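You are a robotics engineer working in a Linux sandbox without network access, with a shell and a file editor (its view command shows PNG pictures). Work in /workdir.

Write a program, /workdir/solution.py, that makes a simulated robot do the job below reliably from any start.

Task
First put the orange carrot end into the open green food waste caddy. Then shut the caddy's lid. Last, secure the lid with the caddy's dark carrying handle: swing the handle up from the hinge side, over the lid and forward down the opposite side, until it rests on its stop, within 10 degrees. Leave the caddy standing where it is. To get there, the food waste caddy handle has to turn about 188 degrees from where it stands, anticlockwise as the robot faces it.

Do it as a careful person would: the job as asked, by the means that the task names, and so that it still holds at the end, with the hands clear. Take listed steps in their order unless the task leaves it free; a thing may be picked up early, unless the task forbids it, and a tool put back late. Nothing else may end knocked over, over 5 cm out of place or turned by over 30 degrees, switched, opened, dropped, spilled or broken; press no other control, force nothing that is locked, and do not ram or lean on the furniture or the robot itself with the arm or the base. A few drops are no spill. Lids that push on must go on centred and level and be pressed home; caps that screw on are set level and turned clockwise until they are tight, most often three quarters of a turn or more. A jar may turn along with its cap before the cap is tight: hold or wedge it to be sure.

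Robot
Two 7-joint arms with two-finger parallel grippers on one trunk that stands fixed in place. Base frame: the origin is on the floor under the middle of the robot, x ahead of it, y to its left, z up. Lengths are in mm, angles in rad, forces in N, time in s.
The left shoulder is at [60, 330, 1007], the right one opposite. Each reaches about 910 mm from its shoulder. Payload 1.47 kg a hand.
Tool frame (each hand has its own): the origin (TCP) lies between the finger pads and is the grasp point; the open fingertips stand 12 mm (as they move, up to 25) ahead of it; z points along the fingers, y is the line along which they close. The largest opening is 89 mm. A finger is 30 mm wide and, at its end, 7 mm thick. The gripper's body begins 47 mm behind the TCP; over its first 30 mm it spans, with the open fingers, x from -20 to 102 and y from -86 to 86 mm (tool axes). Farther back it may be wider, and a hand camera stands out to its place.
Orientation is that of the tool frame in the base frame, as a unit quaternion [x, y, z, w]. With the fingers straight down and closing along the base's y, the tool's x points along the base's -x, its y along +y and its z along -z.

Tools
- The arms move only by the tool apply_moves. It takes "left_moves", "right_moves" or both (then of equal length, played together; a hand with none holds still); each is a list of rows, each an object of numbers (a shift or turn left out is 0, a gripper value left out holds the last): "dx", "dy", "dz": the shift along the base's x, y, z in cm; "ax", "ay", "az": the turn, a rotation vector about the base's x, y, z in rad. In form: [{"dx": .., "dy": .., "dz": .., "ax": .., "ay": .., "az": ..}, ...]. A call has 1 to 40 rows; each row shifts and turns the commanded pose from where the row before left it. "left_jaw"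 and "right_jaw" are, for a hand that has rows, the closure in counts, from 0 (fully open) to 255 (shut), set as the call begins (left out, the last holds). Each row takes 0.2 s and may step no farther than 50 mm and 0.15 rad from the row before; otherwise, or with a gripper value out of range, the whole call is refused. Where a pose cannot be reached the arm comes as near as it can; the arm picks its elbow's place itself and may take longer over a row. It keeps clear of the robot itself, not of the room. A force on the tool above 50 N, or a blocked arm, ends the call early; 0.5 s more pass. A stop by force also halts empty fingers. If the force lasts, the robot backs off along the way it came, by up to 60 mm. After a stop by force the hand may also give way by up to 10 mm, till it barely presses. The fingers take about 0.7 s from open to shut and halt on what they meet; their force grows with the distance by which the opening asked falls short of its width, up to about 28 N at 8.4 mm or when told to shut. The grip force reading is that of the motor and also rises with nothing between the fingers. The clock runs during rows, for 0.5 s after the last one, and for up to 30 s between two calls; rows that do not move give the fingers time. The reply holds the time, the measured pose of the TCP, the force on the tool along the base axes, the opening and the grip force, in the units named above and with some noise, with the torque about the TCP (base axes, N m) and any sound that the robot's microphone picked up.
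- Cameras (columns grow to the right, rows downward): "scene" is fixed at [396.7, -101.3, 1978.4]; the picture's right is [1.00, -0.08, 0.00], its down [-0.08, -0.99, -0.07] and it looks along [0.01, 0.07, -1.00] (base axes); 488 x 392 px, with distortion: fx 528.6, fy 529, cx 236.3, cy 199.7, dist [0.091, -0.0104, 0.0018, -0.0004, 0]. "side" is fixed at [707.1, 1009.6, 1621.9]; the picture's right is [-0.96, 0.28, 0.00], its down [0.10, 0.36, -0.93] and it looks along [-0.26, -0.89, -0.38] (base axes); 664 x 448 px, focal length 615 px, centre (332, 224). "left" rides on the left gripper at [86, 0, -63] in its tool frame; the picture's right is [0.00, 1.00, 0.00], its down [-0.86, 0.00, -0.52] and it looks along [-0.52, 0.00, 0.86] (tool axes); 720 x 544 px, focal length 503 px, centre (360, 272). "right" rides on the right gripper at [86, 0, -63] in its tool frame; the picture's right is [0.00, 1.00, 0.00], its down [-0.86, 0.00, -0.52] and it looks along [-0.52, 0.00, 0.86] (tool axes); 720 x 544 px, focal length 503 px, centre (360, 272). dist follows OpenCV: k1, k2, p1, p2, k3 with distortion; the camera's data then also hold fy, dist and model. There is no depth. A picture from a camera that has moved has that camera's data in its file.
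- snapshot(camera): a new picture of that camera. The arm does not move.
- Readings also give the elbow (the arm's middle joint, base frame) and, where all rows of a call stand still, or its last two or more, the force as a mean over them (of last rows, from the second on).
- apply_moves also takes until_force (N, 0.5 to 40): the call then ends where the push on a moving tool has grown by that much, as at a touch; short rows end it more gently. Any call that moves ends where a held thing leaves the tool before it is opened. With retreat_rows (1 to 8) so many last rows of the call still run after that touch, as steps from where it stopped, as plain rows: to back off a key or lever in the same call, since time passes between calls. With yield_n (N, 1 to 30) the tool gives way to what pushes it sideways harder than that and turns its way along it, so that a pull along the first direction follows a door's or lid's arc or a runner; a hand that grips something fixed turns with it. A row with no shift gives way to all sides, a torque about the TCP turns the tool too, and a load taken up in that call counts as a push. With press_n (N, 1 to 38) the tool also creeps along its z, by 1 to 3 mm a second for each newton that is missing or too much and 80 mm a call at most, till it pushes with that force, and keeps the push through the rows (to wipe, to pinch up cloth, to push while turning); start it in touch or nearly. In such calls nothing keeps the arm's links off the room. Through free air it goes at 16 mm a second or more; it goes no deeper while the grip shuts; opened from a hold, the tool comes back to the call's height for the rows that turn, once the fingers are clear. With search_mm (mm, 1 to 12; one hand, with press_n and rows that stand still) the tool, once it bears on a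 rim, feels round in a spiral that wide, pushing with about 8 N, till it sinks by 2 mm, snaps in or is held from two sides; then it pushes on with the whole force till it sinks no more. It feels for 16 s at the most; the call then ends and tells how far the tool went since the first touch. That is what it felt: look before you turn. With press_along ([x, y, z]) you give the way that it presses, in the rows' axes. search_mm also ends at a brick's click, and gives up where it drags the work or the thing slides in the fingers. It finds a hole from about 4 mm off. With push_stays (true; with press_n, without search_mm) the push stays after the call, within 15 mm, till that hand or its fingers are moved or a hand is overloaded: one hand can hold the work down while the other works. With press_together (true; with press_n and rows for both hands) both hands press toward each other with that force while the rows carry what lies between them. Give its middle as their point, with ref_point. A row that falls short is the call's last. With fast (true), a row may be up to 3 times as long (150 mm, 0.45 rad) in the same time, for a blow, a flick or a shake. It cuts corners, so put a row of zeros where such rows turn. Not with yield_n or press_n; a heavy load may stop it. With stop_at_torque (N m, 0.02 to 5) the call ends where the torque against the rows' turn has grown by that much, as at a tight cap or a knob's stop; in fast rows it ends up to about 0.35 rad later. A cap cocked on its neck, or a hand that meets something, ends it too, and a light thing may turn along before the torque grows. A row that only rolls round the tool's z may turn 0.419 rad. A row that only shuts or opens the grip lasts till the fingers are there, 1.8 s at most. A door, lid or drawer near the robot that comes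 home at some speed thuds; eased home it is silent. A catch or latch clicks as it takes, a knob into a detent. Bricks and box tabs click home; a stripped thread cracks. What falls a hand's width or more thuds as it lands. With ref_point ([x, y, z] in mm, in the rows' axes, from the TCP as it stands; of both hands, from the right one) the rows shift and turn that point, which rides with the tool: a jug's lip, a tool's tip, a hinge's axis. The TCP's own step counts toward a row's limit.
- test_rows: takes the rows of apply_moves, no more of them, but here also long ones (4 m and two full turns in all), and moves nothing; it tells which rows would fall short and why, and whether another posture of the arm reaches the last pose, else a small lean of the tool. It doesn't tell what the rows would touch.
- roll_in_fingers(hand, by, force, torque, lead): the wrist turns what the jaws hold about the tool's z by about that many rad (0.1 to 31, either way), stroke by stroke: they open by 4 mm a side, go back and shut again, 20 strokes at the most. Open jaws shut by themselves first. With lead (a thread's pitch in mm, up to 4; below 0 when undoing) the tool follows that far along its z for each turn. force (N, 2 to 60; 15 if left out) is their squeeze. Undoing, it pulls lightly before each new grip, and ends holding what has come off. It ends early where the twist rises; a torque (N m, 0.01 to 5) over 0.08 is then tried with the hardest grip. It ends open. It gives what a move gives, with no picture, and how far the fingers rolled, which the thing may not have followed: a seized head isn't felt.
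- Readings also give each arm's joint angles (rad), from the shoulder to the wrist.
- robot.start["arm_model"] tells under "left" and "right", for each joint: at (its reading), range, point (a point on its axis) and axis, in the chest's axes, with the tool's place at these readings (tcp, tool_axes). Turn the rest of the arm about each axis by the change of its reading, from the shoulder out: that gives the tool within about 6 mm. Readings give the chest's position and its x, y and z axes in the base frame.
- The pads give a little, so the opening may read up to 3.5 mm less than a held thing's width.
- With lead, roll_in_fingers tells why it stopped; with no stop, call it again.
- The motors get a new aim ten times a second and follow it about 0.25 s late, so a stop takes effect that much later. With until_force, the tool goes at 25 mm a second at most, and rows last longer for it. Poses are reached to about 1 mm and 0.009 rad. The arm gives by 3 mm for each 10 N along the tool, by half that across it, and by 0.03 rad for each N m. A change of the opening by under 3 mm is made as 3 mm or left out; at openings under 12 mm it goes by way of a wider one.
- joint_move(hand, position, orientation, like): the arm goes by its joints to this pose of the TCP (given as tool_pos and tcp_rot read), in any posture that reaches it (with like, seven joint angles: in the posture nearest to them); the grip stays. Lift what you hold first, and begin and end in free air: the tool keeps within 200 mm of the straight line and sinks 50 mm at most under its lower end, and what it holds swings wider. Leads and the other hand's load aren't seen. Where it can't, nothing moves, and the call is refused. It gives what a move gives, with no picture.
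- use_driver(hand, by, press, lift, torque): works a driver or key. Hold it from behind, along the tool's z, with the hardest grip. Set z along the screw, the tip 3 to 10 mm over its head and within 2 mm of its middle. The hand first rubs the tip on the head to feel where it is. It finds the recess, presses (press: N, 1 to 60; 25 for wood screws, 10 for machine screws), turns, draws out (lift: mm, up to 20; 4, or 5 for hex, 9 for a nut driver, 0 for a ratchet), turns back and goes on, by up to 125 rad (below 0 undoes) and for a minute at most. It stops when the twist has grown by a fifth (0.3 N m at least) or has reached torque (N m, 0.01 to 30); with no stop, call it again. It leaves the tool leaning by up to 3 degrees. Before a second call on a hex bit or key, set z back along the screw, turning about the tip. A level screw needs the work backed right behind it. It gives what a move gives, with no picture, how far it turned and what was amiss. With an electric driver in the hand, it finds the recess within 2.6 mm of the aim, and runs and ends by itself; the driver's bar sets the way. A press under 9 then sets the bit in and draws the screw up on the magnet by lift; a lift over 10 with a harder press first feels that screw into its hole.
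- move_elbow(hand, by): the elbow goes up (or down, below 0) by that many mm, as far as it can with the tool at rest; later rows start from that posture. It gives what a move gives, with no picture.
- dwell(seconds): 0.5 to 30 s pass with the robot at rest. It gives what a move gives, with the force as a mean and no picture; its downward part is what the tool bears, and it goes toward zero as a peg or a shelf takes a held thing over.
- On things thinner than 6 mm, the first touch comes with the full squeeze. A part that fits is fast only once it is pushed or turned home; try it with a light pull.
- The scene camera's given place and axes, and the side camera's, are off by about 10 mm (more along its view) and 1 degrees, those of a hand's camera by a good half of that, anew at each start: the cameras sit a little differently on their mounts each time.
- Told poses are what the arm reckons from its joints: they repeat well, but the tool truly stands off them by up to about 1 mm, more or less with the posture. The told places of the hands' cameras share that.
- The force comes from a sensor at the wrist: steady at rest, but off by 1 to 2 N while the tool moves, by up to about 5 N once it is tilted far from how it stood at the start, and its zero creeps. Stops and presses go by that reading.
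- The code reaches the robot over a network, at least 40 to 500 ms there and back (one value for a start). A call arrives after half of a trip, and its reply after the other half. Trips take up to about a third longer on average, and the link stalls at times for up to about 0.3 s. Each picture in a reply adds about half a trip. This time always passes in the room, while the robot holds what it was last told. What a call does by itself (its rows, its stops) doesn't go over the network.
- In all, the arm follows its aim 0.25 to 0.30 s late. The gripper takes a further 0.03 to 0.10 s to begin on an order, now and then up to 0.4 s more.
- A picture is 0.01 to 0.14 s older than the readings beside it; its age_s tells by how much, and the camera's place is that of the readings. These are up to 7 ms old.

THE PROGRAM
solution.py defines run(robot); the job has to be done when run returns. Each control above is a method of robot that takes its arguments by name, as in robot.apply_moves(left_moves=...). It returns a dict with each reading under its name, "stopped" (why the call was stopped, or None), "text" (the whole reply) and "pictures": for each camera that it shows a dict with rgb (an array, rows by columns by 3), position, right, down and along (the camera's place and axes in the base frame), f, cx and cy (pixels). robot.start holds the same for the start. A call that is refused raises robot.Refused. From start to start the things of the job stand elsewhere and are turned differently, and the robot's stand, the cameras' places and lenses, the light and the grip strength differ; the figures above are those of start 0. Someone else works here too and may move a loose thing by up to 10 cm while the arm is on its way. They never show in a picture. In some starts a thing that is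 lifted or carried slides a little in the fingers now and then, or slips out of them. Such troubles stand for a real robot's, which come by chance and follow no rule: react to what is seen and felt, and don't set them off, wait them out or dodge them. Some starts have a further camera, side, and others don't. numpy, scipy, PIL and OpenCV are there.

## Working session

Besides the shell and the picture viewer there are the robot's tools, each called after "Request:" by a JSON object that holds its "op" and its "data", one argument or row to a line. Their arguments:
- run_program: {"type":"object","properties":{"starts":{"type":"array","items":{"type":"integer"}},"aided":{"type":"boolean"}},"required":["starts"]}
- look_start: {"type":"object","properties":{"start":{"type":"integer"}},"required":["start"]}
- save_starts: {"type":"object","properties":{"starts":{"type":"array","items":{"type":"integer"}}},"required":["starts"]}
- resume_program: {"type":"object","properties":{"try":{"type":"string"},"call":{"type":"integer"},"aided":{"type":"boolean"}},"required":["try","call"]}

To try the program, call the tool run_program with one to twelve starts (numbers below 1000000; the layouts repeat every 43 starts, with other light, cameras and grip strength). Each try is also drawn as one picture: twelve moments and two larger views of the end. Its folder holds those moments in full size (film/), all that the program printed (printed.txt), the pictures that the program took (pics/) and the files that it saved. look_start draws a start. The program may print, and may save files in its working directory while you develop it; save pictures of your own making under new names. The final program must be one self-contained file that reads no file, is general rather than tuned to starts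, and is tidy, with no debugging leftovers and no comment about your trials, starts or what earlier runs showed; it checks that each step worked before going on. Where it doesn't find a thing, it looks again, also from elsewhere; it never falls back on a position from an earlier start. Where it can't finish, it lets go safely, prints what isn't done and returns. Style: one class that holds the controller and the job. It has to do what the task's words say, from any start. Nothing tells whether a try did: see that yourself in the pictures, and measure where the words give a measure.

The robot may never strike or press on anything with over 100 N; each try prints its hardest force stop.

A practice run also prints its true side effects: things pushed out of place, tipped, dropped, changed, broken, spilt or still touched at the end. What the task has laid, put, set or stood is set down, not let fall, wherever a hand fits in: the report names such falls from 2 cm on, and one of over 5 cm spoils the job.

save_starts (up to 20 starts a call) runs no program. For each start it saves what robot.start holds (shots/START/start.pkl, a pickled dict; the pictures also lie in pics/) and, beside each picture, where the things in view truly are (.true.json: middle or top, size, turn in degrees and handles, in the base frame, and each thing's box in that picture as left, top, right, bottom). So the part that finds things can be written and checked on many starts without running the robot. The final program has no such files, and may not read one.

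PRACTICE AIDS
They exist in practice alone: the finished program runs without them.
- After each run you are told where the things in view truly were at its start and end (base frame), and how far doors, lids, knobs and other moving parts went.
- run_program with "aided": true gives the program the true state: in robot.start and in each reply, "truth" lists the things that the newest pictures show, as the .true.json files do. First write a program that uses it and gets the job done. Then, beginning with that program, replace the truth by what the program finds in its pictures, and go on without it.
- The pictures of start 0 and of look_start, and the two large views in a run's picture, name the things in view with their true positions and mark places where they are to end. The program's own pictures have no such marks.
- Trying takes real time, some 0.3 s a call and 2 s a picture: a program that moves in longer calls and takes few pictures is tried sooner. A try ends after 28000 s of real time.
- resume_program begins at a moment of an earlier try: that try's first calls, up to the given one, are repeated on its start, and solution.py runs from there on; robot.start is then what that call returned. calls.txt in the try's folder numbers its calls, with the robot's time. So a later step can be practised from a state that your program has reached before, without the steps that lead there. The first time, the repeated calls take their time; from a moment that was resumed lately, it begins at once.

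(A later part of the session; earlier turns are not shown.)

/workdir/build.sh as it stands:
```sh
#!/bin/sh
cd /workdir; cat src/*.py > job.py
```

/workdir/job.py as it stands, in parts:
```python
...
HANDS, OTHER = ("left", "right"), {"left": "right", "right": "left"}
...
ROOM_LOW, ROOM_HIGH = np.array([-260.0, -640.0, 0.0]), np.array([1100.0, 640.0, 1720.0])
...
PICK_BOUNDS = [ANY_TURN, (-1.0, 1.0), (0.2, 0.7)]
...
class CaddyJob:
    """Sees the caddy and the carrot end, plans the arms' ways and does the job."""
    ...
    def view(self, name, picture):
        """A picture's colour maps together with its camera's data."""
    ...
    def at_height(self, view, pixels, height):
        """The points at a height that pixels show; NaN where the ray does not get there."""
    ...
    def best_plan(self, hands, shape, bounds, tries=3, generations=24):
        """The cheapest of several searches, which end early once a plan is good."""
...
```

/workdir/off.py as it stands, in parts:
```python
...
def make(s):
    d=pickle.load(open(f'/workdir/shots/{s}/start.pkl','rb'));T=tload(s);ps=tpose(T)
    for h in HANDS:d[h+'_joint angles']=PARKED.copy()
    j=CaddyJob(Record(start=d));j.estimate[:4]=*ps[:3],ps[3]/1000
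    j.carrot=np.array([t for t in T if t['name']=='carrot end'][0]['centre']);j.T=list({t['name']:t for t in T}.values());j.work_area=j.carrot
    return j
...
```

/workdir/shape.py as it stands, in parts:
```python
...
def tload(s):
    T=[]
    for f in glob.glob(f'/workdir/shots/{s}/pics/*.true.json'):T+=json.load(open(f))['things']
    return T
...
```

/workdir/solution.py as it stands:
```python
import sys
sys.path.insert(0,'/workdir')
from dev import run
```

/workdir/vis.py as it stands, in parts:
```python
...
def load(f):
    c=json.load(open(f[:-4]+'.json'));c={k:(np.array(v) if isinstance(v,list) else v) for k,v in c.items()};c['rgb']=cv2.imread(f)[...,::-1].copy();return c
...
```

```bash
cd /workdir && python rep.py 029; for d in runs/029*; do echo $d; grep -n "measure_handle\|Done\|Stopped\|not parked" $d/dev.txt; done
```

```text
== runs/029_start190 67
MODES ['noside']
[  53.2] best_plan <lambda> left cost 3.2 fault 0.00 v [  2.87   0.5  456.18  -2.92] q [ 1.4   0.23  0.05  0.99 -0.57  1.78 -2.29] (0.3s)
    80 apply_moves 10 ['heard: click'] 1125.1 [-1.0, -0.3, 7.7]
[ 190.3] best_plan <lambda> left cost 4.2 fault 0.23 v [-0.47  0.29 -0.07  2.31  0.    2.12] q [-0.35  0.46  0.94  1.86  2.16  0.54  2.09] (36.3s)
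[ 266.8] measure_handle -2.2898662711716358 (0.0s)
== runs/029_start26 64
MODES []
[  19.8] spot_carrot True [842.77 374.59 911.73] | T [844.0, 371.0, 912.0] (0.0s)
[  19.8] best_plan pick_path right cost 51.8 fault 38.08 v [-2.45 -1.    0.2 ] q [-2.38 -1.26  3.05  0.48  0.01  0.4   0.09] (3.3s)
[  39.9] look ('left',) True o [582.83   5.16 900.34] yaw 222.8 lid 107.6 sd [1.41 0.77 1.7 ] | T [583.0, 2.0, 994.0] yaw -47.0 lid 108.0 h -94.0 (0.3s)
[  50.3] look ('left',) True o [582.41   4.82 900.55] yaw 223.0 lid 108.1 sd [0.73 0.71 0.82] | T [583.0, 2.0, 994.0] yaw -47.0 lid 108.0 h -94.0 (0.3s)
[  59.6] look ('left',) True o [582.83   5.1  900.55] yaw 222.8 lid 107.8 sd [0.87 0.82 0.82] | T [583.0, 2.0, 994.0] yaw -47.0 lid 108.0 h -94.0 (0.2s)
[  82.7] look ('left',) True o [582.65   4.9  900.55] yaw 222.8 lid 107.9 sd [0.83 0.86 0.82] | T [583.0, 2.0, 994.0] yaw -47.0 lid 108.0 h -94.0 (0.2s)
[ 127.9] look ('left',) True o [582.83   4.52 900.37] yaw 222.8 lid 107.9 sd [0.69 0.59 0.68] | T [583.0, 2.0, 994.0] yaw -47.0 lid 108.0 h -94.0 (0.3s)
[ 151.8] look ('left',) True o [583.96   5.66 900.29] yaw 222.5 lid 2.6 sd [0.66 0.57 0.56] | T [584.0, 3.0, 994.0] yaw -48.0 lid 2.6 h -94.0 (0.3s)
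[ 170.6] look ('right',) True o [584.01   5.59 900.22] yaw 222.7 lid 2.5 sd [0.74 0.7  0.56] | T [584.0, 3.0, 994.0] yaw -48.0 lid 2.6 h -94.0 (0.3s)
    81 apply_moves 16 ['heard: click'] 1127.2 [0.2, -0.3, 16.1]
[ 184.2] move right False miss [  0.72   0.47 -12.45] F [0.3 0.1 0.5] w 0.0 stop None [] (0.0s)
[ 185.4] look ('right',) True o [584.12   5.6  900.23] yaw 222.6 lid -0.1 sd [0.72 0.67 0.56] | T [584.0, 3.0, 994.0] yaw -48.0 lid -0.0 h -94.0 (0.3s)
[ 240.9] look ('left',) True o [584.58   5.5  900.69] yaw 222.1 lid -0.1 sd [0.59 0.55 0.4 ] | T [585.0, 3.0, 994.0] yaw -48.0 lid -0.0 h 94.0 (0.3s)
[ 240.9] measure_handle -4.489344329223468 (0.0s)
== runs/029_start277 69
MODES ['noside']
[  15.5] spot_carrot True [577.17 162.95 911.64] | T [585.0, 163.0, 912.0] (0.0s)
[  15.5] best_plan put_path left cost 5.3 fault 0.66 v [  0.    -7.56 -28.22  -0.03  -0.44   2.31] q [ 0.17  1.05  1.58  0.59 -0.89  1.44  0.12] (51.8s)
[  15.5] best_plan put_path right cost 12.1 fault 0.96 v [  0.   -21.86  17.53  -0.13   0.4   -2.33] q [-0.54  0.57  0.9   0.94  0.04  1.73 -0.33] (50.7s)
[  15.5] best_plan put_path right cost 12.3 fault 0.97 v [ 8.06 -2.2   5.58 -0.05  0.34 -0.89] q [-0.51  0.56  0.95  0.93 -0.13  1.72 -2.03] (19.2s)
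[  15.5] best_plan put_path right cost 9.0 fault 0.11 v [ 66.26  -3.42 -12.28  -0.02   0.23  -2.28] q [-0.55  0.46  0.98  1.04 -0.16  1.77 -0.59] (9.3s)
[  62.2] look ('left',) True o [ 625.74 -184.75  899.9 ] yaw 4.2 lid 108.2 sd [1.46 1.86 1.45] | T [624.0, -182.0, 994.0] yaw 94.0 lid 108.0 h -94.0 (0.2s)
    73 apply_moves 10 ['heard: click'] 1131.0 [2.4, 1.3, 6.6]
[ 202.3] move right False miss [-0.37  1.14 -8.14] F [-0.6  0.7 -0.3] w 0.0 stop None [] (0.0s)
[ 264.8] measure_handle -2.329567810156135 (0.0s)
runs/029_start190
4:Done: find the caddy
38:Done: put the carrot end into the caddy
56:Done: shut the lid
65:[ 266.8] measure_handle -2.2898662711716358 (0.0s)
66:Done: swing the handle onto its stop
runs/029_start26
4:Done: find the caddy
32:Done: put the carrot end into the caddy
53:Done: shut the lid
61:[ 240.9] measure_handle -4.489344329223468 (0.0s)
62:Done: swing the handle onto its stop
runs/029_start277
4:Done: find the caddy
39:Done: put the carrot end into the caddy
56:Done: shut the lid
66:[ 264.8] measure_handle -2.329567810156135 (0.0s)
67:Done: swing the handle onto its stop
```

View /workdir/runs/029_start26/film.png

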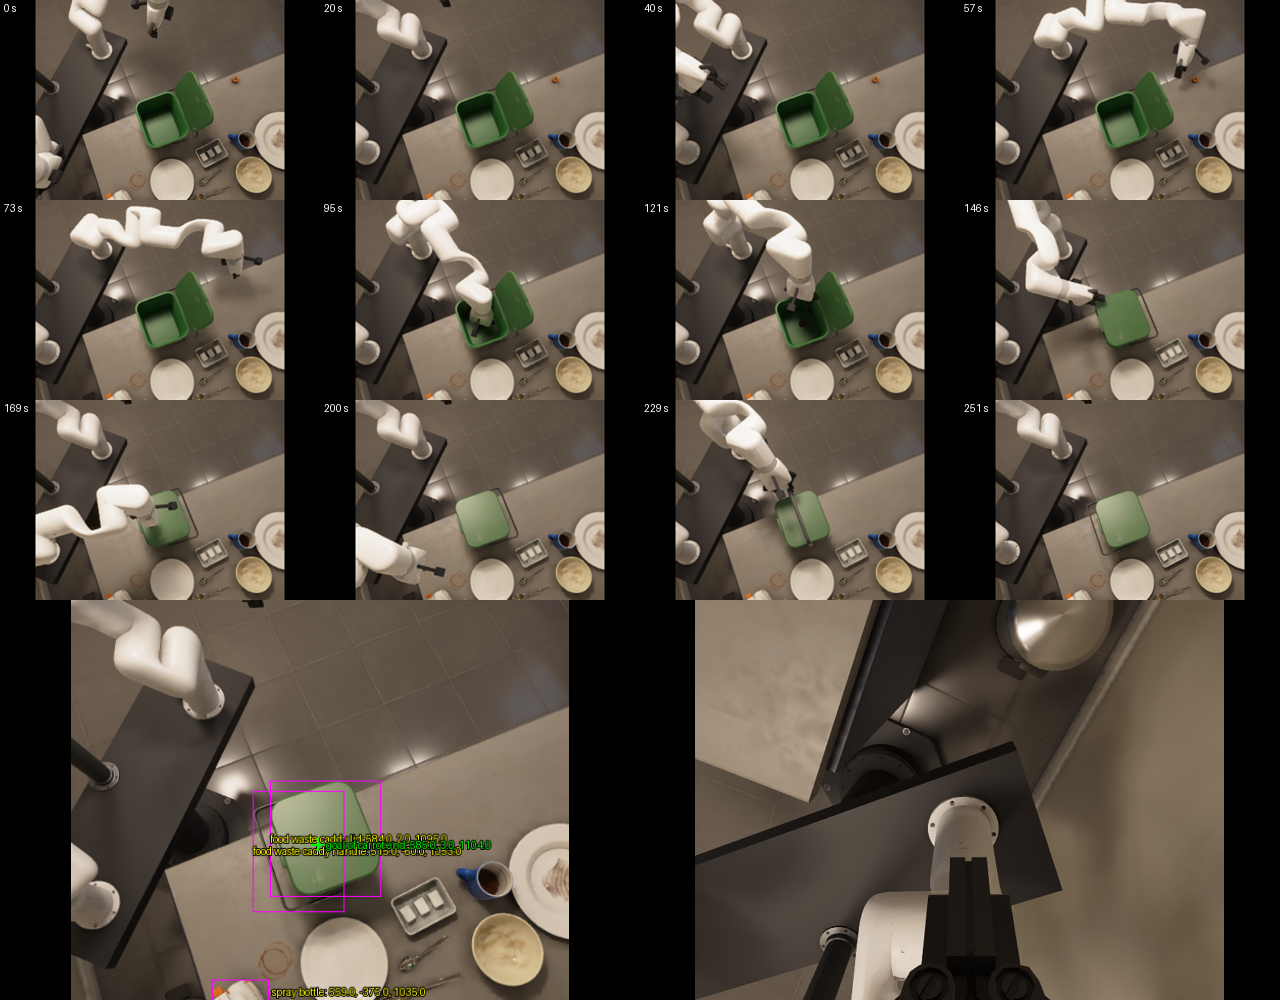

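```bash
cd /workdir && echo "{}" > inject.txt && ./build.sh && cp job.py solution.py && python -c "import ast;ast.parse(open('solution.py').read())" && grep -n "open(\|truth\|pickle\|import " solution.py; md5sum solution.py
```

```text
6:from types import SimpleNamespace as Record
8:import cv2
9:import numpy as np
10:from scipy.spatial.transform import Rotation
1642ab3cdb1eadfb2ae519177c7f49fa  solution.py
```

Request:
{"op": "run_program", "data": {
  "starts": [30,31,32,33,34],
  "aided": false
}}

```text
start 30: the program ran to its end; ended at 227 s after 100 calls; force stops 0; side effects: none; picture: runs/030_start30/film.png
truly, at the start (base frame, mm): carrot end middle [623.0, 385.0, 912.0], turned -162.0 degrees; food waste caddy middle [536.0, -201.0, 994.0], turned -80.0 degrees; food waste caddy lid middle [665.0, -179.0, 1179.0], turned to 108.0 degrees (shut 0.0, open 108.0); food waste caddy handle middle [628.0, -185.0, 1053.0], turned to -94.0 degrees (shut -94.0, open 94.0)
truly, at the end (base frame, mm): food waste caddy middle [537.0, -201.0, 994.0], turned -81.0 degrees; food waste caddy lid middle [536.0, -201.0, 1095.0], turned to -0.0 degrees (shut 0.0, open 108.0); food waste caddy handle middle [445.0, -216.0, 1053.0], turned to 94.0 degrees (shut -94.0, open 94.0)
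truly, parts that move: food waste caddy lid turns from 0 (shut) to 108 (open) degrees: 108 at the start, -0 to 108 on the way, -0 at the end; food waste caddy handle turns from -94 (shut) to 94 (open) degrees: -94 at the start, -94 to 94 on the way, 94 at the end; spray bottle trigger turns from 0 (shut) to 20 (open) degrees: -0 at the start, -0 to -0 on the way, -0 at the end; limescale spray trigger turns from 0 (shut) to 20 (open) degrees: -0 at the start, -0 to -0 on the way, -0 at the end; second kitchen unit drawer slides from 0 (shut) to 460 (open) mm: 0 at the start, 0 to 0 on the way, 0 at the end; kettle switch turns from 0 (shut) to 14 (open) degrees: 0 at the start, 0 to 0 on the way, 0 at the end; third kitchen unit drawer slides from 0 (shut) to 460 (open) mm: -0 at the start, -0 to -0 on the way, -0 at the end; pan cupboard door turns from 0 (shut) to 108 (open) degrees: 0 at the start, 0 to 0 on the way, 0 at the end
Done: find the caddy
Done: put the carrot end into the caddy
Done: shut the lid
Done: swing the handle onto its stop

start 31: the program ran to its end; ended at 247 s after 106 calls; force stops 0; side effects: none; picture: runs/030_start31/film.png
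truly, at the start (base frame, mm): carrot end middle [641.0, 163.0, 912.0], turned -127.0 degrees; food waste caddy middle [543.0, 44.0, 994.0], turned -133.0 degrees; food waste caddy lid middle [639.0, -44.0, 1179.0], turned to 108.0 degrees (shut 0.0, open 108.0); food waste caddy handle middle [612.0, -20.0, 1053.0], turned to -94.0 degrees (shut -94.0, open 94.0); spray bottle trigger middle [458.0, -354.0, 1125.0], turned to -0.0 degrees (shut 0.0, open 20.0); limescale spray trigger middle [573.0, -352.0, 1125.0], turned to -0.0 degrees (shut 0.0, open 20.0); spray bottle middle [488.0, -375.0, 1035.0], turned -35.0 degrees; limescale spray middle [601.0, -375.0, 1035.0], turned -39.0 degrees
truly, at the end (base frame, mm): food waste caddy middle [545.0, 42.0, 994.0], turned -132.0 degrees; food waste caddy lid middle [544.0, 43.0, 1095.0], turned to -0.0 degrees (shut 0.0, open 108.0); food waste caddy handle middle [475.0, 105.0, 1053.0], turned to 94.0 degrees (shut -94.0, open 94.0); spray bottle trigger middle [458.0, -354.0, 1125.0], turned to -0.0 degrees (shut 0.0, open 20.0); limescale spray trigger middle [573.0, -352.0, 1125.0], turned to -0.0 degrees (shut 0.0, open 20.0); spray bottle middle [488.0, -375.0, 1035.0], turned -35.0 degrees; limescale spray middle [601.0, -375.0, 1035.0], turned -39.0 degrees
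truly, parts that move: food waste caddy lid turns from 0 (shut) to 108 (open) degrees: 108 at the start, -0 to 108 on the way, -0 at the end; food waste caddy handle turns from -94 (shut) to 94 (open) degrees: -94 at the start, -94 to 94 on the way, 94 at the end; spray bottle trigger turns from 0 (shut) to 20 (open) degrees: -0 at the start, -0 to -0 on the way, -0 at the end; limescale spray trigger turns from 0 (shut) to 20 (open) degrees: -0 at the start, -0 to -0 on the way, -0 at the end; top kitchen unit drawer slides from 0 (shut) to 460 (open) mm: 0 at the start, 0 to 0 on the way, 0 at the end; second kitchen unit drawer slides from 0 (shut) to 460 (open) mm: 0 at the start, 0 to 0 on the way, 0 at the end
Done: find the caddy
Done: put the carrot end into the caddy
Done: shut the lid
Done: swing the handle onto its stop

start 32: the program ran to its end; ended at 266 s after 107 calls; force stops 0; side effects: none; picture: runs/030_start32/film.png
truly, at the start (base frame, mm): carrot end middle [923.0, 293.0, 912.0], turned -31.0 degrees; food waste caddy middle [506.0, 23.0, 994.0], turned 25.0 degrees; food waste caddy lid middle [451.0, 142.0, 1179.0], turned to 108.0 degrees (shut 0.0, open 108.0); food waste caddy handle middle [466.0, 108.0, 1053.0], turned to -94.0 degrees (shut -94.0, open 94.0); spray bottle trigger middle [493.0, -318.0, 1125.0], turned to -0.0 degrees (shut 0.0, open 20.0); limescale spray trigger middle [608.0, -316.0, 1125.0], turned to -0.0 degrees (shut 0.0, open 20.0); spray bottle middle [523.0, -339.0, 1035.0], turned -35.0 degrees; limescale spray middle [636.0, -339.0, 1035.0], turned -39.0 degrees
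truly, at the end (base frame, mm): food waste caddy middle [505.0, 25.0, 994.0], turned 24.0 degrees; food waste caddy lid middle [505.0, 24.0, 1095.0], turned to -0.0 degrees (shut 0.0, open 108.0); food waste caddy handle middle [542.0, -61.0, 1053.0], turned to 94.0 degrees (shut -94.0, open 94.0); spray bottle trigger middle [493.0, -318.0, 1125.0], turned to -0.0 degrees (shut 0.0, open 20.0); spray bottle middle [523.0, -339.0, 1035.0], turned -35.0 degrees; limescale spray trigger middle [608.0, -316.0, 1125.0], turned to -0.0 degrees (shut 0.0, open 20.0)
truly, parts that move: food waste caddy lid turns from 0 (shut) to 108 (open) degrees: 108 at the start, -0 to 108 on the way, -0 at the end; food waste caddy handle turns from -94 (shut) to 94 (open) degrees: -94 at the start, -94 to 94 on the way, 94 at the end; spray bottle trigger turns from 0 (shut) to 20 (open) degrees: -0 at the start, -0 to -0 on the way, -0 at the end; limescale spray trigger turns from 0 (shut) to 20 (open) degrees: -0 at the start, -0 to -0 on the way, -0 at the end; top kitchen unit drawer slides from 0 (shut) to 460 (open) mm: 0 at the start, 0 to 0 on the way, 0 at the end; second kitchen unit drawer slides from 0 (shut) to 460 (open) mm: 0 at the start, 0 to 0 on the way, 0 at the end
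Done: find the caddy
Done: put the carrot end into the caddy
Done: shut the lid
Done: swing the handle onto its stop

start 33: the program ran to its end; ended at 282 s after 122 calls; force stops 0; side effects: none; picture: runs/030_start33/film.png
truly, at the start (base frame, mm): carrot end middle [810.0, 179.0, 912.0], turned -171.0 degrees; food waste caddy middle [433.0, -151.0, 994.0], turned -27.0 degrees; food waste caddy lid middle [493.0, -35.0, 1179.0], turned to 108.0 degrees (shut 0.0, open 108.0); food waste caddy handle middle [476.0, -67.0, 1053.0], turned to -94.0 degrees (shut -94.0, open 94.0); spray bottle trigger middle [458.0, -424.0, 1125.0], turned to -0.0 degrees (shut 0.0, open 20.0); limescale spray trigger middle [573.0, -422.0, 1125.0], turned to -0.0 degrees (shut 0.0, open 20.0); spray bottle middle [488.0, -445.0, 1035.0], turned -35.0 degrees; limescale spray middle [601.0, -445.0, 1035.0], turned -39.0 degrees
truly, at the end (base frame, mm): food waste caddy middle [436.0, -150.0, 994.0], turned -27.0 degrees; food waste caddy lid middle [436.0, -151.0, 1095.0], turned to -0.0 degrees (shut 0.0, open 108.0); food waste caddy handle middle [393.0, -234.0, 1053.0], turned to 94.0 degrees (shut -94.0, open 94.0); spray bottle trigger middle [458.0, -424.0, 1125.0], turned to -0.0 degrees (shut 0.0, open 20.0); limescale spray trigger middle [573.0, -422.0, 1125.0], turned to -0.0 degrees (shut 0.0, open 20.0); spray bottle middle [488.0, -445.0, 1035.0], turned -35.0 degrees; limescale spray middle [601.0, -445.0, 1035.0], turned -39.0 degrees
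truly, parts that move: food waste caddy lid turns from 0 (shut) to 108 (open) degrees: 108 at the start, -0 to 108 on the way, -0 at the end; food waste caddy handle turns from -94 (shut) to 94 (open) degrees: -94 at the start, -94 to 94 on the way, 94 at the end; spray bottle trigger turns from 0 (shut) to 20 (open) degrees: -0 at the start, -0 to -0 on the way, -0 at the end; limescale spray trigger turns from 0 (shut) to 20 (open) degrees: -0 at the start, -0 to -0 on the way, -0 at the end; top kitchen unit drawer slides from 0 (shut) to 460 (open) mm: 0 at the start, 0 to 0 on the way, 0 at the end
Done: find the caddy
Done: put the carrot end into the caddy
Done: shut the lid
Done: swing the handle onto its stop

start 34: the program ran to its end; ended at 194 s after 61 calls; force stops 0; side effects: none; picture: runs/030_start34/film.png
truly, at the start (base frame, mm): carrot end middle [431.0, 805.0, 912.0], turned -58.0 degrees; food waste caddy middle [443.0, 138.0, 994.0], turned -93.0 degrees; food waste caddy lid middle [573.0, 130.0, 1179.0], turned to 108.0 degrees (shut 0.0, open 108.0); food waste caddy handle middle [537.0, 132.0, 1053.0], turned to -94.0 degrees (shut -94.0, open 94.0)
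truly, at the end (base frame, mm): carrot end middle [431.0, 805.0, 912.0], turned -58.0 degrees; food waste caddy middle [443.0, 138.0, 994.0], turned -93.0 degrees; food waste caddy lid middle [573.0, 130.0, 1179.0], turned to 108.0 degrees (shut 0.0, open 108.0); food waste caddy handle middle [537.0, 132.0, 1053.0], turned to -94.0 degrees (shut -94.0, open 94.0)
truly, parts that move: food waste caddy lid turns from 0 (shut) to 108 (open) degrees: 108 at the start, 108 to 108 on the way, 108 at the end; food waste caddy handle turns from -94 (shut) to 94 (open) degrees: -94 at the start, -94 to -94 on the way, -94 at the end; spray bottle trigger turns from 0 (shut) to 20 (open) degrees: -0 at the start, -0 to -0 on the way, -0 at the end; limescale spray trigger turns from 0 (shut) to 20 (open) degrees: -0 at the start, -0 to -0 on the way, -0 at the end
Done: find the caddy
Stopped: the carrot end does not come to lie in the caddy. Not done: put the carrot end into the caddy; shut the lid; swing the handle onto its stop
```

View /workdir/runs/030_start34/film.png

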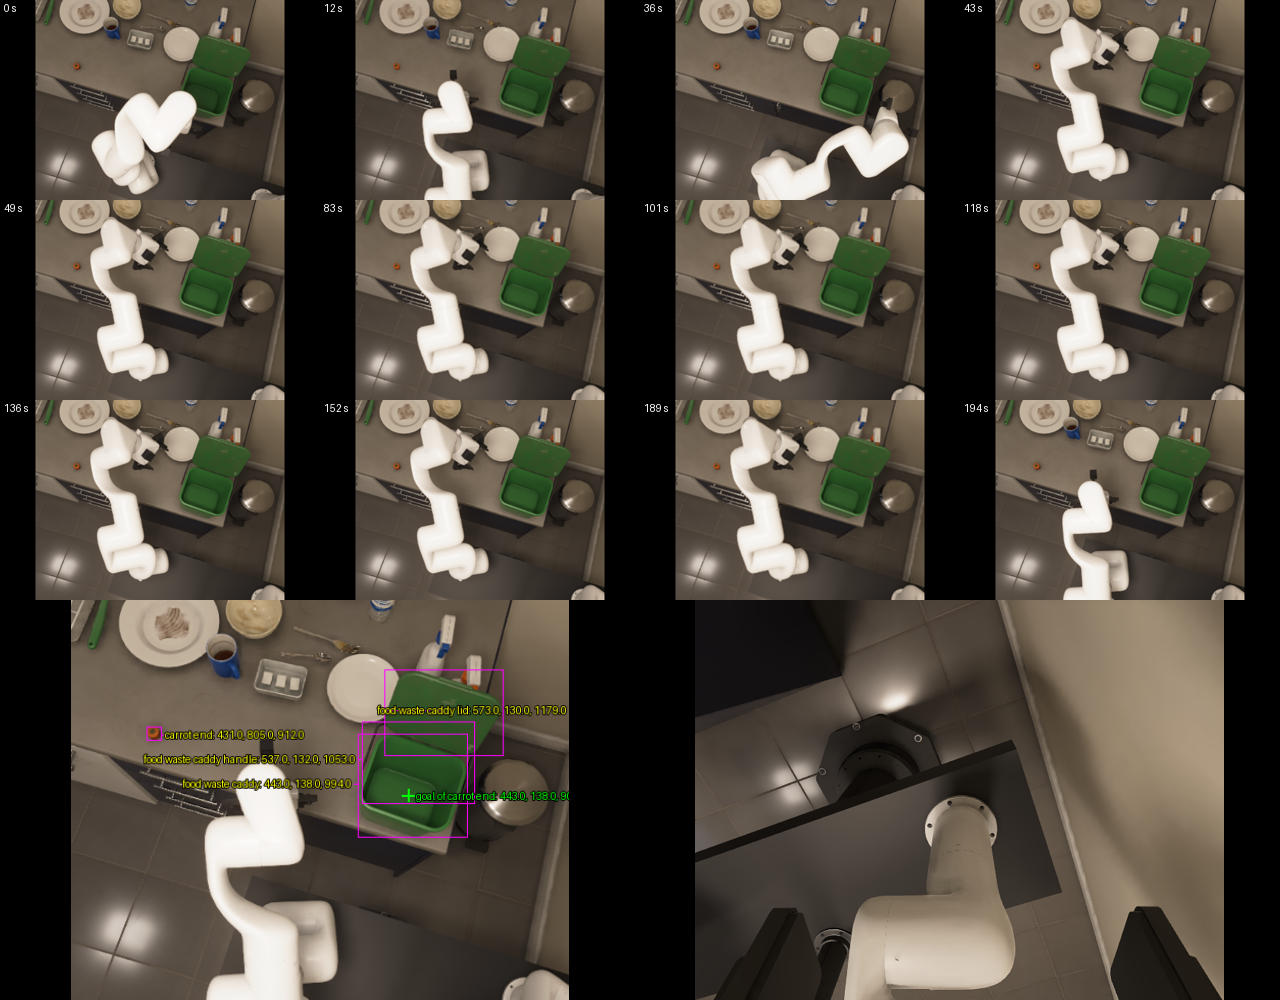

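```bash
cd /workdir; ls runs/030_start34 runs/030_start34/pics | head -80; cut -c1-200 runs/030_start34/calls.txt | head -70; cat off2.py; ls shots
```

```text
runs/030_start34:
calls.txt
film
film.png
pics
printed.txt
solution.py

runs/030_start34/pics:
000_left.json
000_left.png
000_right.json
000_right.png
000_scene.json
000_scene.png
000_side.json
000_side.png
012_scene.json
012_scene.png
013_side.json
013_side.png
014_left.json
014_left.png
018_scene.json
018_scene.png
019_side.json
019_side.png
020_left.json
020_left.png
025_scene.json
025_scene.png
026_side.json
026_side.png
027_left.json
027_left.png
030_scene.json
030_scene.png
031_side.json
031_side.png
032_left.json
032_left.png
035_scene.json
035_scene.png
036_side.json
036_side.png
037_left.json
037_left.png
040_scene.json
040_scene.png
041_side.json
041_side.png
042_left.json
042_left.png
045_scene.json
045_scene.png
046_side.json
046_side.png
047_left.json
047_left.png
050_scene.json
050_scene.png
051_side.json
051_side.png
052_left.json
052_left.png
055_scene.json
055_scene.png
056_side.json
056_side.png
057_left.json
057_left.png
060_scene.json
060_scene.png
061_side.json
061_side.png
062_left.json
062_left.png
065_scene.json
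065_scene.png
066_side.json
1 7.1 s joint_move
2 9.2 s joint_move
3 10.4 s joint_move
4 12.4 s joint_move
5 14.4 s joint_move
6 15.9 s joint_move
7 30.3 s joint_move
8 31.4 s dwell
9 31.5 s snapshot
10 31.6 s snapshot
11 31.9 s snapshot
12 34.4 s joint_move
13 35.3 s joint_move
14 36.4 s dwell
15 36.5 s snapshot
16 36.6 s snapshot
17 36.8 s snapshot
18 39.7 s joint_move
19 41.8 s joint_move
20 42.9 s dwell
21 43.0 s snapshot
22 43.1 s snapshot
23 43.3 s snapshot
24 48.9 s dwell
25 49.0 s snapshot
26 49.2 s snapshot
27 49.3 s snapshot
28 65.6 s dwell
29 65.7 s snapshot
30 65.8 s snapshot
31 66.0 s snapshot
32 82.8 s dwell
33 82.9 s snapshot
34 83.1 s snapshot
35 83.2 s snapshot
36 100.7 s dwell
37 100.8 s snapshot
38 101.0 s snapshot
39 101.1 s snapshot
40 118.1 s dwell
41 118.1 s snapshot
42 118.3 s snapshot
43 118.5 s snapshot
44 136.2 s dwell
45 136.3 s snapshot
46 136.4 s snapshot
47 136.6 s snapshot
48 152.1 s dwell
49 152.2 s snapshot
50 152.4 s snapshot
51 152.8 s snapshot
52 171.3 s dwell
53 171.4 s snapshot
54 171.6 s snapshot
55 171.7 s snapshot
56 189.4 s dwell
57 189.5 s snapshot
58 189.6 s snapshot
59 189.8 s snapshot
60 192.5 s joint_move
61 193.5 s joint_move
from off import *
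def cb(part):return [(-1,1),(-1,1),part.last]+CAGE_KNOTS
def gapb(j,p):
    B=[t for t in j.T if t['name'] in('spray bottle','limescale spray')]
    path=p.shape(p.values[None]);Q=j.rehearse(p.hand,path,p.posture[None])[0][0]
    pl,R,P,A=j.forward(p.hand,Q);g=gripper_balls(np.max(path.opening));arm,r=j.arm_balls(p.hand,P,A)
    C=np.concatenate([pl[:,None]+g[:,:3]@np.swapaxes(R,1,2),arm],1);r=np.r_[g[:,3],r];best=999
    for t in B:
        x,y,z=np.moveaxis((C-t['centre'])@turn(np.radians(t['yaw'])*UP),-1,0)
        best=min(best,(outside_box(outside_outline(x,y,(56,30,25)),z-135)-r).min())
    tr=(j.trespass(C,r)).max()
    return f'b{best:3.0f} t{tr:2.0f}'
def one(s):
    j=make(s);o=[f'{s:2d} {j.origin[:2]} {np.degrees(np.arctan2(j.axes[1,0],j.axes[0,0])):4.0f}']
    for name in sys.argv[1].split(','):
        j.estimate[4]=LID_OPEN if name in('pick','put','lid') else 0.;t=time.time()
        j.carrot=j.work_area if name in('pick','put') else None
        if name=='put':
            p=j.choose_put()
        elif name=='pick':p=j.best_plan([p.hand],j.pick_path,PICK_BOUNDS)
        elif name=='press':p=j.best_plan(HANDS,j.press_path,PRESS_BOUNDS)
        else:
            part=LID_SWING if name=='lid' else HANDLE_SWING
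            p=j.best_plan(HANDS,lambda v:j.cage_path(v,part),cb(part),4,36)
        W=[j.plan_way(p.hand,p.posture) for _ in range(2)]
        o.append(f'{name} {p.hand[0]} c{p.cost:4.1f} f{p.fault:4.2f} v{p.values[2 if name=="lid" else 0]:5.2f} {gapb(j,p)} w{sum(w is not None for w in W)} {time.time()-t:2.0f}s')
    return ' | '.join(o)
if __name__=='__main__':
    from multiprocessing import Pool
    with Pool(2) as p:
        for r in p.imap(one,eval(sys.argv[2])):print(r,flush=True)
0
1
10
102
11
12
13
131
14
146
15
16
17
18
19
190
2
20
21
215011
21508
2156
218
22
23
24
25
26
27
277
28
29
3
4
43
430012
43009
4307
434
5
58
6
7
8
860013
86010
87
9
989014
994
```

Request:
{"op": "save_starts", "data": {
  "starts": [30,31,32,33,34]
}}

```text
shots/30: start.pkl, pics/000_scene.true.json, pics/000_right.true.json, pics/000_left.true.json, pics/000_side.true.json
shots/31: start.pkl, pics/000_scene.true.json, pics/000_right.true.json, pics/000_left.true.json, pics/000_side.true.json
shots/32: start.pkl, pics/000_scene.true.json, pics/000_right.true.json, pics/000_left.true.json, pics/000_side.true.json
shots/33: start.pkl, pics/000_scene.true.json, pics/000_right.true.json, pics/000_left.true.json, pics/000_side.true.json
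shots/34: start.pkl, pics/000_scene.true.json, pics/000_right.true.json, pics/000_left.true.json, pics/000_side.true.json
```

```bash
cd /workdir && cat off.py; cat lib.py | head -60
```

```text
import os;os.environ['OMP_NUM_THREADS']=os.environ['OPENBLAS_NUM_THREADS']='1'
import sys,time,pickle,json,glob,numpy as np
from job import *
from shape import tpose,tload
np.set_printoptions(precision=2,suppress=True,linewidth=220)
def make(s):
    d=pickle.load(open(f'/workdir/shots/{s}/start.pkl','rb'));T=tload(s);ps=tpose(T)
    for h in HANDS:d[h+'_joint angles']=PARKED.copy()
    j=CaddyJob(Record(start=d));j.estimate[:4]=*ps[:3],ps[3]/1000
    j.carrot=np.array([t for t in T if t['name']=='carrot end'][0]['centre']);j.T=list({t['name']:t for t in T}.values());j.work_area=j.carrot
    return j
def cb(part):return [(-1,1),(-1,1),(5,18),part.last]+CAGE_KNOTS
def one(s):
    j=make(s);o=[f'{s} {j.origin[:2]} yaw {np.degrees(np.arctan2(j.axes[1,0],j.axes[0,0])):.0f}']
    for name in sys.argv[1].split(','):
        j.estimate[4]=LID_OPEN if name in('pick','put','lid') else 0.
        sh,b={'pick':(j.pick_path,PICK_BOUNDS),'put':(j.put_path,PUT_BOUNDS),'lid':(lambda v:j.cage_path(v,LID_SWING),cb(LID_SWING)),
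          'handle':(lambda v:j.cage_path(v,HANDLE_SWING),cb(HANDLE_SWING)),'press':(j.press_path,PRESS_BOUNDS)}[name]
        if name not in('pick','put'):j.carrot=None
        for h in HANDS:
            t=time.time();p=j.plan(h,sh,b)
            o.append(f'{name} {h[0]} c{p.cost:5.1f} f{p.fault:5.2f} '+(f'v{p.values[0,dict(pick=1,put=0,lid=3,handle=1,press=1)[name]]:6.2f}')+f' {time.time()-t:.0f}s')
    return ' | '.join(o)
if __name__=='__main__':
    from multiprocessing import Pool
    S=eval(sys.argv[2]) if len(sys.argv)>2 else range(30)
    with Pool(2) as p:
        for r in p.imap(one,S):print(r,flush=True)
import numpy as np, math, pickle
from scipy.spatial.transform import Rotation as Ro
np.set_printoptions(precision=3,suppress=True,linewidth=200)
def rv(v): return Ro.from_rotvec(v).as_matrix()
def lg(R): return Ro.from_matrix(R).as_rotvec()
def unit(v): v=np.asarray(v,float); return v/np.linalg.norm(v)
def frame(z,y):
    z=unit(z); y=np.asarray(y,float); y=unit(y-z*(y@z)); return np.column_stack([np.cross(y,z),y,z])
class Arm:
    def __init__(s,start,h):
        m=start['arm_model'][h]; s.at=np.array(m['at']); s.rng=np.array(m['range'])
        c=np.array(start['chest position']);
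        s.P=np.array(m['point'])+c; s.A=np.array(m['axis']); s.A/=np.linalg.norm(s.A,axis=1)[:,None]
        s.tcp=np.array(m['tcp'])+c; s.R=np.array(m['tool_axes']).T
    def fk(s,q):
        R=np.eye(3);t=np.zeros(3);P=[];A=[];F=[]
        for i in range(7):
            p=R@s.P[i]+t;a=R@s.A[i];P.append(p);A.append(a)
            Q=rv(a*(q[i]-s.at[i]));R=Q@R;t=Q@(t-p)+p;F.append((R,t))
        return R@s.tcp+t,R@s.R,np.array(P),np.array(A),F
    def jac(s,q):
        p,R,P,A,F=s.fk(q)
        return p,R,np.vstack([np.cross(A,p-P).T,A.T])
    def ik(s,p,R,q,it=60):
        q=np.array(q,float)
        for _ in range(it):
            pp,RR,J=s.jac(q);e=np.r_[(p-pp)/300,lg(R@RR.T)];J=J.copy();J[:3]/=300
            if np.linalg.norm(e)<1e-4:return q,True
            d=J.T@np.linalg.solve(J@J.T+1e-4*np.eye(6),e);d*=min(1,.3/np.abs(d).max());q=np.clip(q+d,s.rng[:,0],s.rng[:,1])
        return q,False
class H:
    def __init__(s,robot):
        s.r=robot;s.last=robot.start;s.log=[]
    def pose(s,h): return np.array(s.last[h+'_tool_pos']),Ro.from_quat(s.last[h+'_tcp_rot']).as_matrix()
    def q(s,h): return np.array(s.last[h+'_joint angles'])
    def rows(s,h,poses,mm=30,rad=.12):
        p,R=s.pose(h);rows=[]
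        for p2,R2 in poses:
            d=np.array(p2)-p;w=lg(R2@R.T);n=max(1,math.ceil(max(np.linalg.norm(d)/mm,np.linalg.norm(w)/rad)))
            rows+=[dict(zip('dx dy dz ax ay az'.split(),map(float,np.r_[d/10,w]/n)))]*n;p,R=np.array(p2),R2
        return rows
    def go(s,h,poses,jaw=None,mm=30,rad=.12,still=0,say=True,**k):
        rows=s.rows(h,poses,mm,rad)+[{'dx':0.}]*still
        for i in range(0,len(rows),40):
            a={h+'_moves':rows[i:i+40]}
            if jaw is not None:a[h+'_jaw']=jaw
            s.last=s.r.apply_moves(**a,**k);s.log.append({k:v for k,v in s.last.items() if k!='pictures'})
            if s.last['stopped']:break
        if say:s.say(h)
        return s.last
    def say(s,h,tag=''):
        L=s.last
        print(tag,h,'t',L['clock'],'p',L[h+'_tool_pos'],'F',L[h+'_ft_force'],'M',L[h+'_moment'],'w',L[h+'_grip_width'],L[h+'_finger_force'],'stop',L['stopped'],{k:v for k,v in L.items() if 'sound' in k})
    def jm(s,h,p,R,like=None):
        k={} if like is None else {'like':[float(x) for x in like]}
        s.last=s.r.joint_move(hand=h,position=[float(x) for x in p],orientation=[float(x) for x in Ro.from_matrix(R).as_quat()],**k);return s.last
def truth(rep,name):
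    T=rep.get('truth')
    if isinstance(T,dict):T=T['things']
    for t in T or []:
```

View /workdir/runs/030_start34/pics/000_side.png

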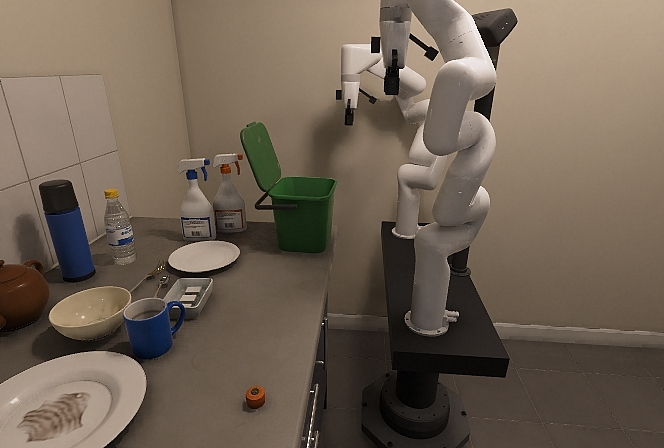

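```bash
cd /workdir && cat > lay.py <<'E'
from off import *
for s in list(range(35)):
    T={t['name']:t for t in tload(s)};d=pickle.load(open(f'shots/{s}/start.pkl','rb'))
    c=T['food waste caddy'];b=T.get('spray bottle');k=T['carrot end']
    print(s,'caddy',np.array(c['centre'][:2]),c['yaw'],'carrot',np.array(k['centre'][:2]),'bottle',b and (b['centre'][:2],b['yaw']),'| rel',b and (np.array(c['centre'][:2])-b['centre'][:2],np.array(k['centre'][:2])-b['centre'][:2]),list(d['pictures']),np.round(d['left_tool_pos']),np.round(d['right_tool_pos']))
print(sorted({t['name'] for s in range(35) for t in tload(s)}))
E
python lay.py; python off2.py pick,put 2>&1 | head -0; cat > t34.py <<'E'
from off import *
j=make(34)
for h in HANDS:
    p=j.best_plan([h],j.pick_path,PICK_BOUNDS);print(h,p.cost,p.fault)
import job
job.ROOM_HIGH[1]=1500
p=j.best_plan(['left'],j.pick_path,PICK_BOUNDS);print('no limit',p.cost,p.fault)
E
python t34.py
```

```text
0 caddy [499. -57.] 161.0 carrot [496. 112.] bottle None | rel None ['scene', 'right', 'left', 'side'] [ 327.  330. 1230.] [ 327. -330. 1229.]
1 caddy [460. -58.] -107.0 carrot [604. 198.] bottle ([523.0, -339.0], -35.0) | rel (array([-63., 281.]), array([ 81., 537.])) ['scene', 'right', 'left', 'side'] [ 327.  330. 1230.] [ 327. -330. 1229.]
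2 caddy [523.  36.] 22.0 carrot [774. 325.] bottle ([523.0, -339.0], -35.0) | rel (array([  0., 375.]), array([251., 664.])) ['scene', 'right', 'left', 'side'] [ 327.  331. 1229.] [ 327. -330. 1229.]
3 caddy [548.  36.] -57.0 carrot [800. 366.] bottle ([488.0, -375.0], -35.0) | rel (array([ 60., 411.]), array([312., 741.])) ['scene', 'right', 'left', 'side'] [ 327.  330. 1230.] [ 327. -330. 1230.]
4 caddy [ 439. -102.] -150.0 carrot [713. 317.] bottle ([488.0, -375.0], -35.0) | rel (array([-49., 273.]), array([225., 692.])) ['scene', 'right', 'left', 'side'] [ 327.  330. 1229.] [ 327. -330. 1229.]
5 caddy [585.  83.] -96.0 carrot [862. 295.] bottle ([523.0, -339.0], -35.0) | rel (array([ 62., 422.]), array([339., 634.])) ['scene', 'right', 'left', 'side'] [ 252.  199. 1386.] [ 327. -330. 1230.]
6 caddy [684. 113.] 121.0 carrot [911. 315.] bottle ([559.0, -375.0], -35.0) | rel (array([125., 488.]), array([352., 690.])) ['scene', 'right', 'left', 'side'] [ 327.  331. 1230.] [ 327. -330. 1230.]
7 caddy [614.  -4.] 55.0 carrot [792. 317.] bottle ([559.0, -375.0], -35.0) | rel (array([ 55., 371.]), array([233., 692.])) ['scene', 'right', 'left', 'side'] [ 327.  330. 1229.] [ 327. -330. 1230.]
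8 caddy [ 585. -109.] -87.0 carrot [538. 153.] bottle None | rel None ['scene', 'right', 'left', 'side'] [ 434.  330. 1230.] [ 327. -331. 1230.]
9 caddy [467. -38.] -38.0 carrot [701. 193.] bottle ([488.0, -375.0], -35.0) | rel (array([-21., 337.]), array([213., 568.])) ['scene', 'right', 'left', 'side'] [ 327.  330. 1230.] [ 327. -330. 1229.]
10 caddy [ 447. -112.] -134.0 carrot [695. 305.] bottle ([488.0, -375.0], -35.0) | rel (array([-41., 263.]), array([207., 680.])) ['scene', 'right', 'left', 'side'] [ 434.  330. 1230.] [ 327. -330. 1230.]
11 caddy [438. -37.] -143.0 carrot [643. 115.] bottle ([488.0, -375.0], -35.0) | rel (array([-50., 338.]), array([155., 490.])) ['scene', 'right', 'left', 'side'] [ 327.  330. 1229.] [ 327. -330. 1229.]
12 caddy [513.  11.] 161.0 carrot [646. 270.] bottle ([523.0, -339.0], -35.0) | rel (array([-10., 350.]), array([123., 609.])) ['scene', 'right', 'left', 'side'] [ 327.  330. 1230.] [ 327. -330. 1229.]
13 caddy [588.  54.] -41.0 carrot [685. 207.] bottle ([488.0, -375.0], -35.0) | rel (array([100., 429.]), array([197., 582.])) ['scene', 'right', 'left', 'side'] [ 327.  330. 1230.] [ 327. -330. 1229.]
14 caddy [537.  32.] 50.0 carrot [760. 380.] bottle ([488.0, -375.0], -35.0) | rel (array([ 49., 407.]), array([272., 755.])) ['scene', 'right', 'left', 'side'] [ 327.  330. 1230.] [ 327. -330. 1230.]
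15 caddy [627. -71.] 93.0 carrot [741. 110.] bottle None | rel None ['scene', 'right', 'left', 'side'] [ 434.  330. 1230.] [ 327. -330. 1230.]
16 caddy [576.  71.] 144.0 carrot [744. 113.] bottle ([488.0, -375.0], -35.0) | rel (array([ 88., 446.]), array([256., 488.])) ['scene', 'right', 'left', 'side'] [ 327.  330. 1230.] [ 327. -330. 1230.]
17 caddy [ 611. -122.] 129.0 carrot [537. 216.] bottle None | rel None ['scene', 'right', 'left', 'side'] [ 327.  330. 1229.] [ 260. -188. 1385.]
18 caddy [ 548. -227.] -101.0 carrot [466. 217.] bottle None | rel None ['scene', 'right', 'left', 'side'] [ 327.  330. 1229.] [ 259. -188. 1386.]
19 caddy [ 624. -182.] 94.0 carrot [585. 163.] bottle None | rel None ['scene', 'right', 'left', 'side'] [ 327.  330. 1229.] [ 245. -207. 1385.]
20 caddy [ 710. -124.] 129.0 carrot [636. 233.] bottle None | rel None ['scene', 'right', 'left', 'side'] [ 433.  330. 1230.] [ 327. -330. 1229.]
21 caddy [452. -59.] -167.0 carrot [658. 214.] bottle ([559.0, -304.0], -35.0) | rel (array([-107.,  245.]), array([ 99., 518.])) ['scene', 'right', 'left', 'side'] [ 327.  330. 1229.] [ 327. -330. 1229.]
22 caddy [612. -51.] -109.0 carrot [706. 116.] bottle None | rel None ['scene', 'right', 'left', 'side'] [ 434.  331. 1229.] [ 327. -330. 1229.]
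23 caddy [ 631. -192.] 104.0 carrot [604. 209.] bottle None | rel None ['scene', 'right', 'left', 'side'] [ 434.  330. 1230.] [ 327. -329. 1230.]
24 caddy [549. -64.] -144.0 carrot [643. 195.] bottle ([559.0, -375.0], -35.0) | rel (array([-10., 311.]), array([ 84., 570.])) ['scene', 'right', 'left', 'side'] [ 327.  330. 1229.] [ 327. -330. 1229.]
25 caddy [501.  23.] -50.0 carrot [713. 264.] bottle ([488.0, -375.0], -35.0) | rel (array([ 13., 398.]), array([225., 639.])) ['scene', 'right', 'left', 'side'] [ 327.  330. 1230.] [ 328. -330. 1229.]
26 caddy [583.   2.] -47.0 carrot [844. 371.] bottle ([559.0, -375.0], -35.0) | rel (array([ 24., 377.]), array([285., 746.])) ['scene', 'right', 'left', 'side'] [ 434.  330. 1229.] [ 327. -330. 1229.]
27 caddy [585.   8.] 54.0 carrot [881. 328.] bottle ([559.0, -375.0], -35.0) | rel (array([ 26., 383.]), array([322., 703.])) ['scene', 'right', 'left', 'side'] [ 327.  330. 1230.] [ 327. -330. 1229.]
28 caddy [613. -73.] 152.0 carrot [533. 305.] bottle None | rel None ['scene', 'right', 'left', 'side'] [ 327.  330. 1230.] [ 327. -330. 1229.]
29 caddy [565.  73.] 172.0 carrot [718. 216.] bottle ([488.0, -375.0], -35.0) | rel (array([ 77., 448.]), array([230., 591.])) ['scene', 'right', 'left', 'side'] [ 327.  330. 1230.] [ 327. -330. 1230.]
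30 caddy [ 536. -201.] -80.0 carrot [623. 385.] bottle None | rel None ['scene', 'right', 'left', 'side'] [ 327.  330. 1230.] [ 327. -330. 1229.]
31 caddy [543.  44.] -133.0 carrot [641. 163.] bottle ([488.0, -375.0], -35.0) | rel (array([ 55., 419.]), array([153., 538.])) ['scene', 'right', 'left', 'side'] [ 327.  330. 1230.] [ 327. -330. 1229.]
32 caddy [506.  23.] 25.0 carrot [923. 293.] bottle ([523.0, -339.0], -35.0) | rel (array([-17., 362.]), array([400., 632.])) ['scene', 'right', 'left', 'side'] [ 327.  330. 1230.] [ 327. -330. 1229.]
33 caddy [ 433. -151.] -27.0 carrot [810. 179.] bottle ([488.0, -445.0], -35.0) | rel (array([-55., 294.]), array([322., 624.])) ['scene', 'right', 'left', 'side'] [ 434.  330. 1229.] [ 327. -330. 1229.]
34 caddy [443. 138.] -93.0 carrot [431. 805.] bottle None | rel None ['scene', 'right', 'left', 'side'] [ 201.  249. 1386.] [ 327. -330. 1229.]
['carrot end', 'food waste caddy', 'food waste caddy handle', 'food waste caddy lid', 'limescale spray', 'limescale spray trigger', 'spray bottle', 'spray bottle trigger']
left 41.9304968897042 18.294426981297473
right 59.41722196164417 73.44104143334685
no limit 0.17747793108822385 0.1500553706714555
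```

```bash
cd /workdir && cat > wall.py <<'E'
from off import *
d=pickle.load(open('shots/34/start.pkl','rb'));j=CaddyJob(Record(start=d));j.estimate[:4]=443,138,900,3.1
v=j.view('side',d['pictures']['side'])
print(v.position)
print('wall foot',j.at_height(v,np.array([[335,330.],[500,340],[660,348]]),0))
print('counter corners',j.at_height(v,np.array([[334,228.],[135,217],[300,440],[100,240],[20,290]]),900))
print('bottles',j.at_height(v,np.array([[197,238.],[232,231],[123,262],[78,279],[150,350]]),900))
v=j.view('scene',d['pictures']['scene']);print(v.position)
E
python wall.py
python - <<'E'
from PIL import Image
S=[0,8,17,18,30,34,1,33,21]
W=Image.new('RGB',(664*3,448*3))
for i,s in enumerate(S):W.paste(Image.open(f'/workdir/shots/{s}/pics/000_side.png').resize((664,448)),(i%3*664,i//3*448))
W.save('/workdir/view/sides.png')
E
```

```text
[ 266.4 1300.5 1447.7]
wall foot [[  398.06  -573.3      0.  ]
 [ -538.06  -559.66     0.  ]
 [-1392.97  -561.88     0.  ]]
counter corners [[ 361.88   14.57  900.  ]
 [1133.18  -31.44  900.  ]
 [ 351.16  868.44  900.  ]
 [1134.89  180.39  900.  ]
 [1147.59  493.57  900.  ]]
bottles [[ 817.7   138.45  900.  ]
 [ 718.41   70.66  900.  ]
 [ 968.56  323.57  900.  ]
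 [1034.86  428.15  900.  ]
 [ 692.05  687.55  900.  ]]
[  51.3  273.9 2246.5]
```

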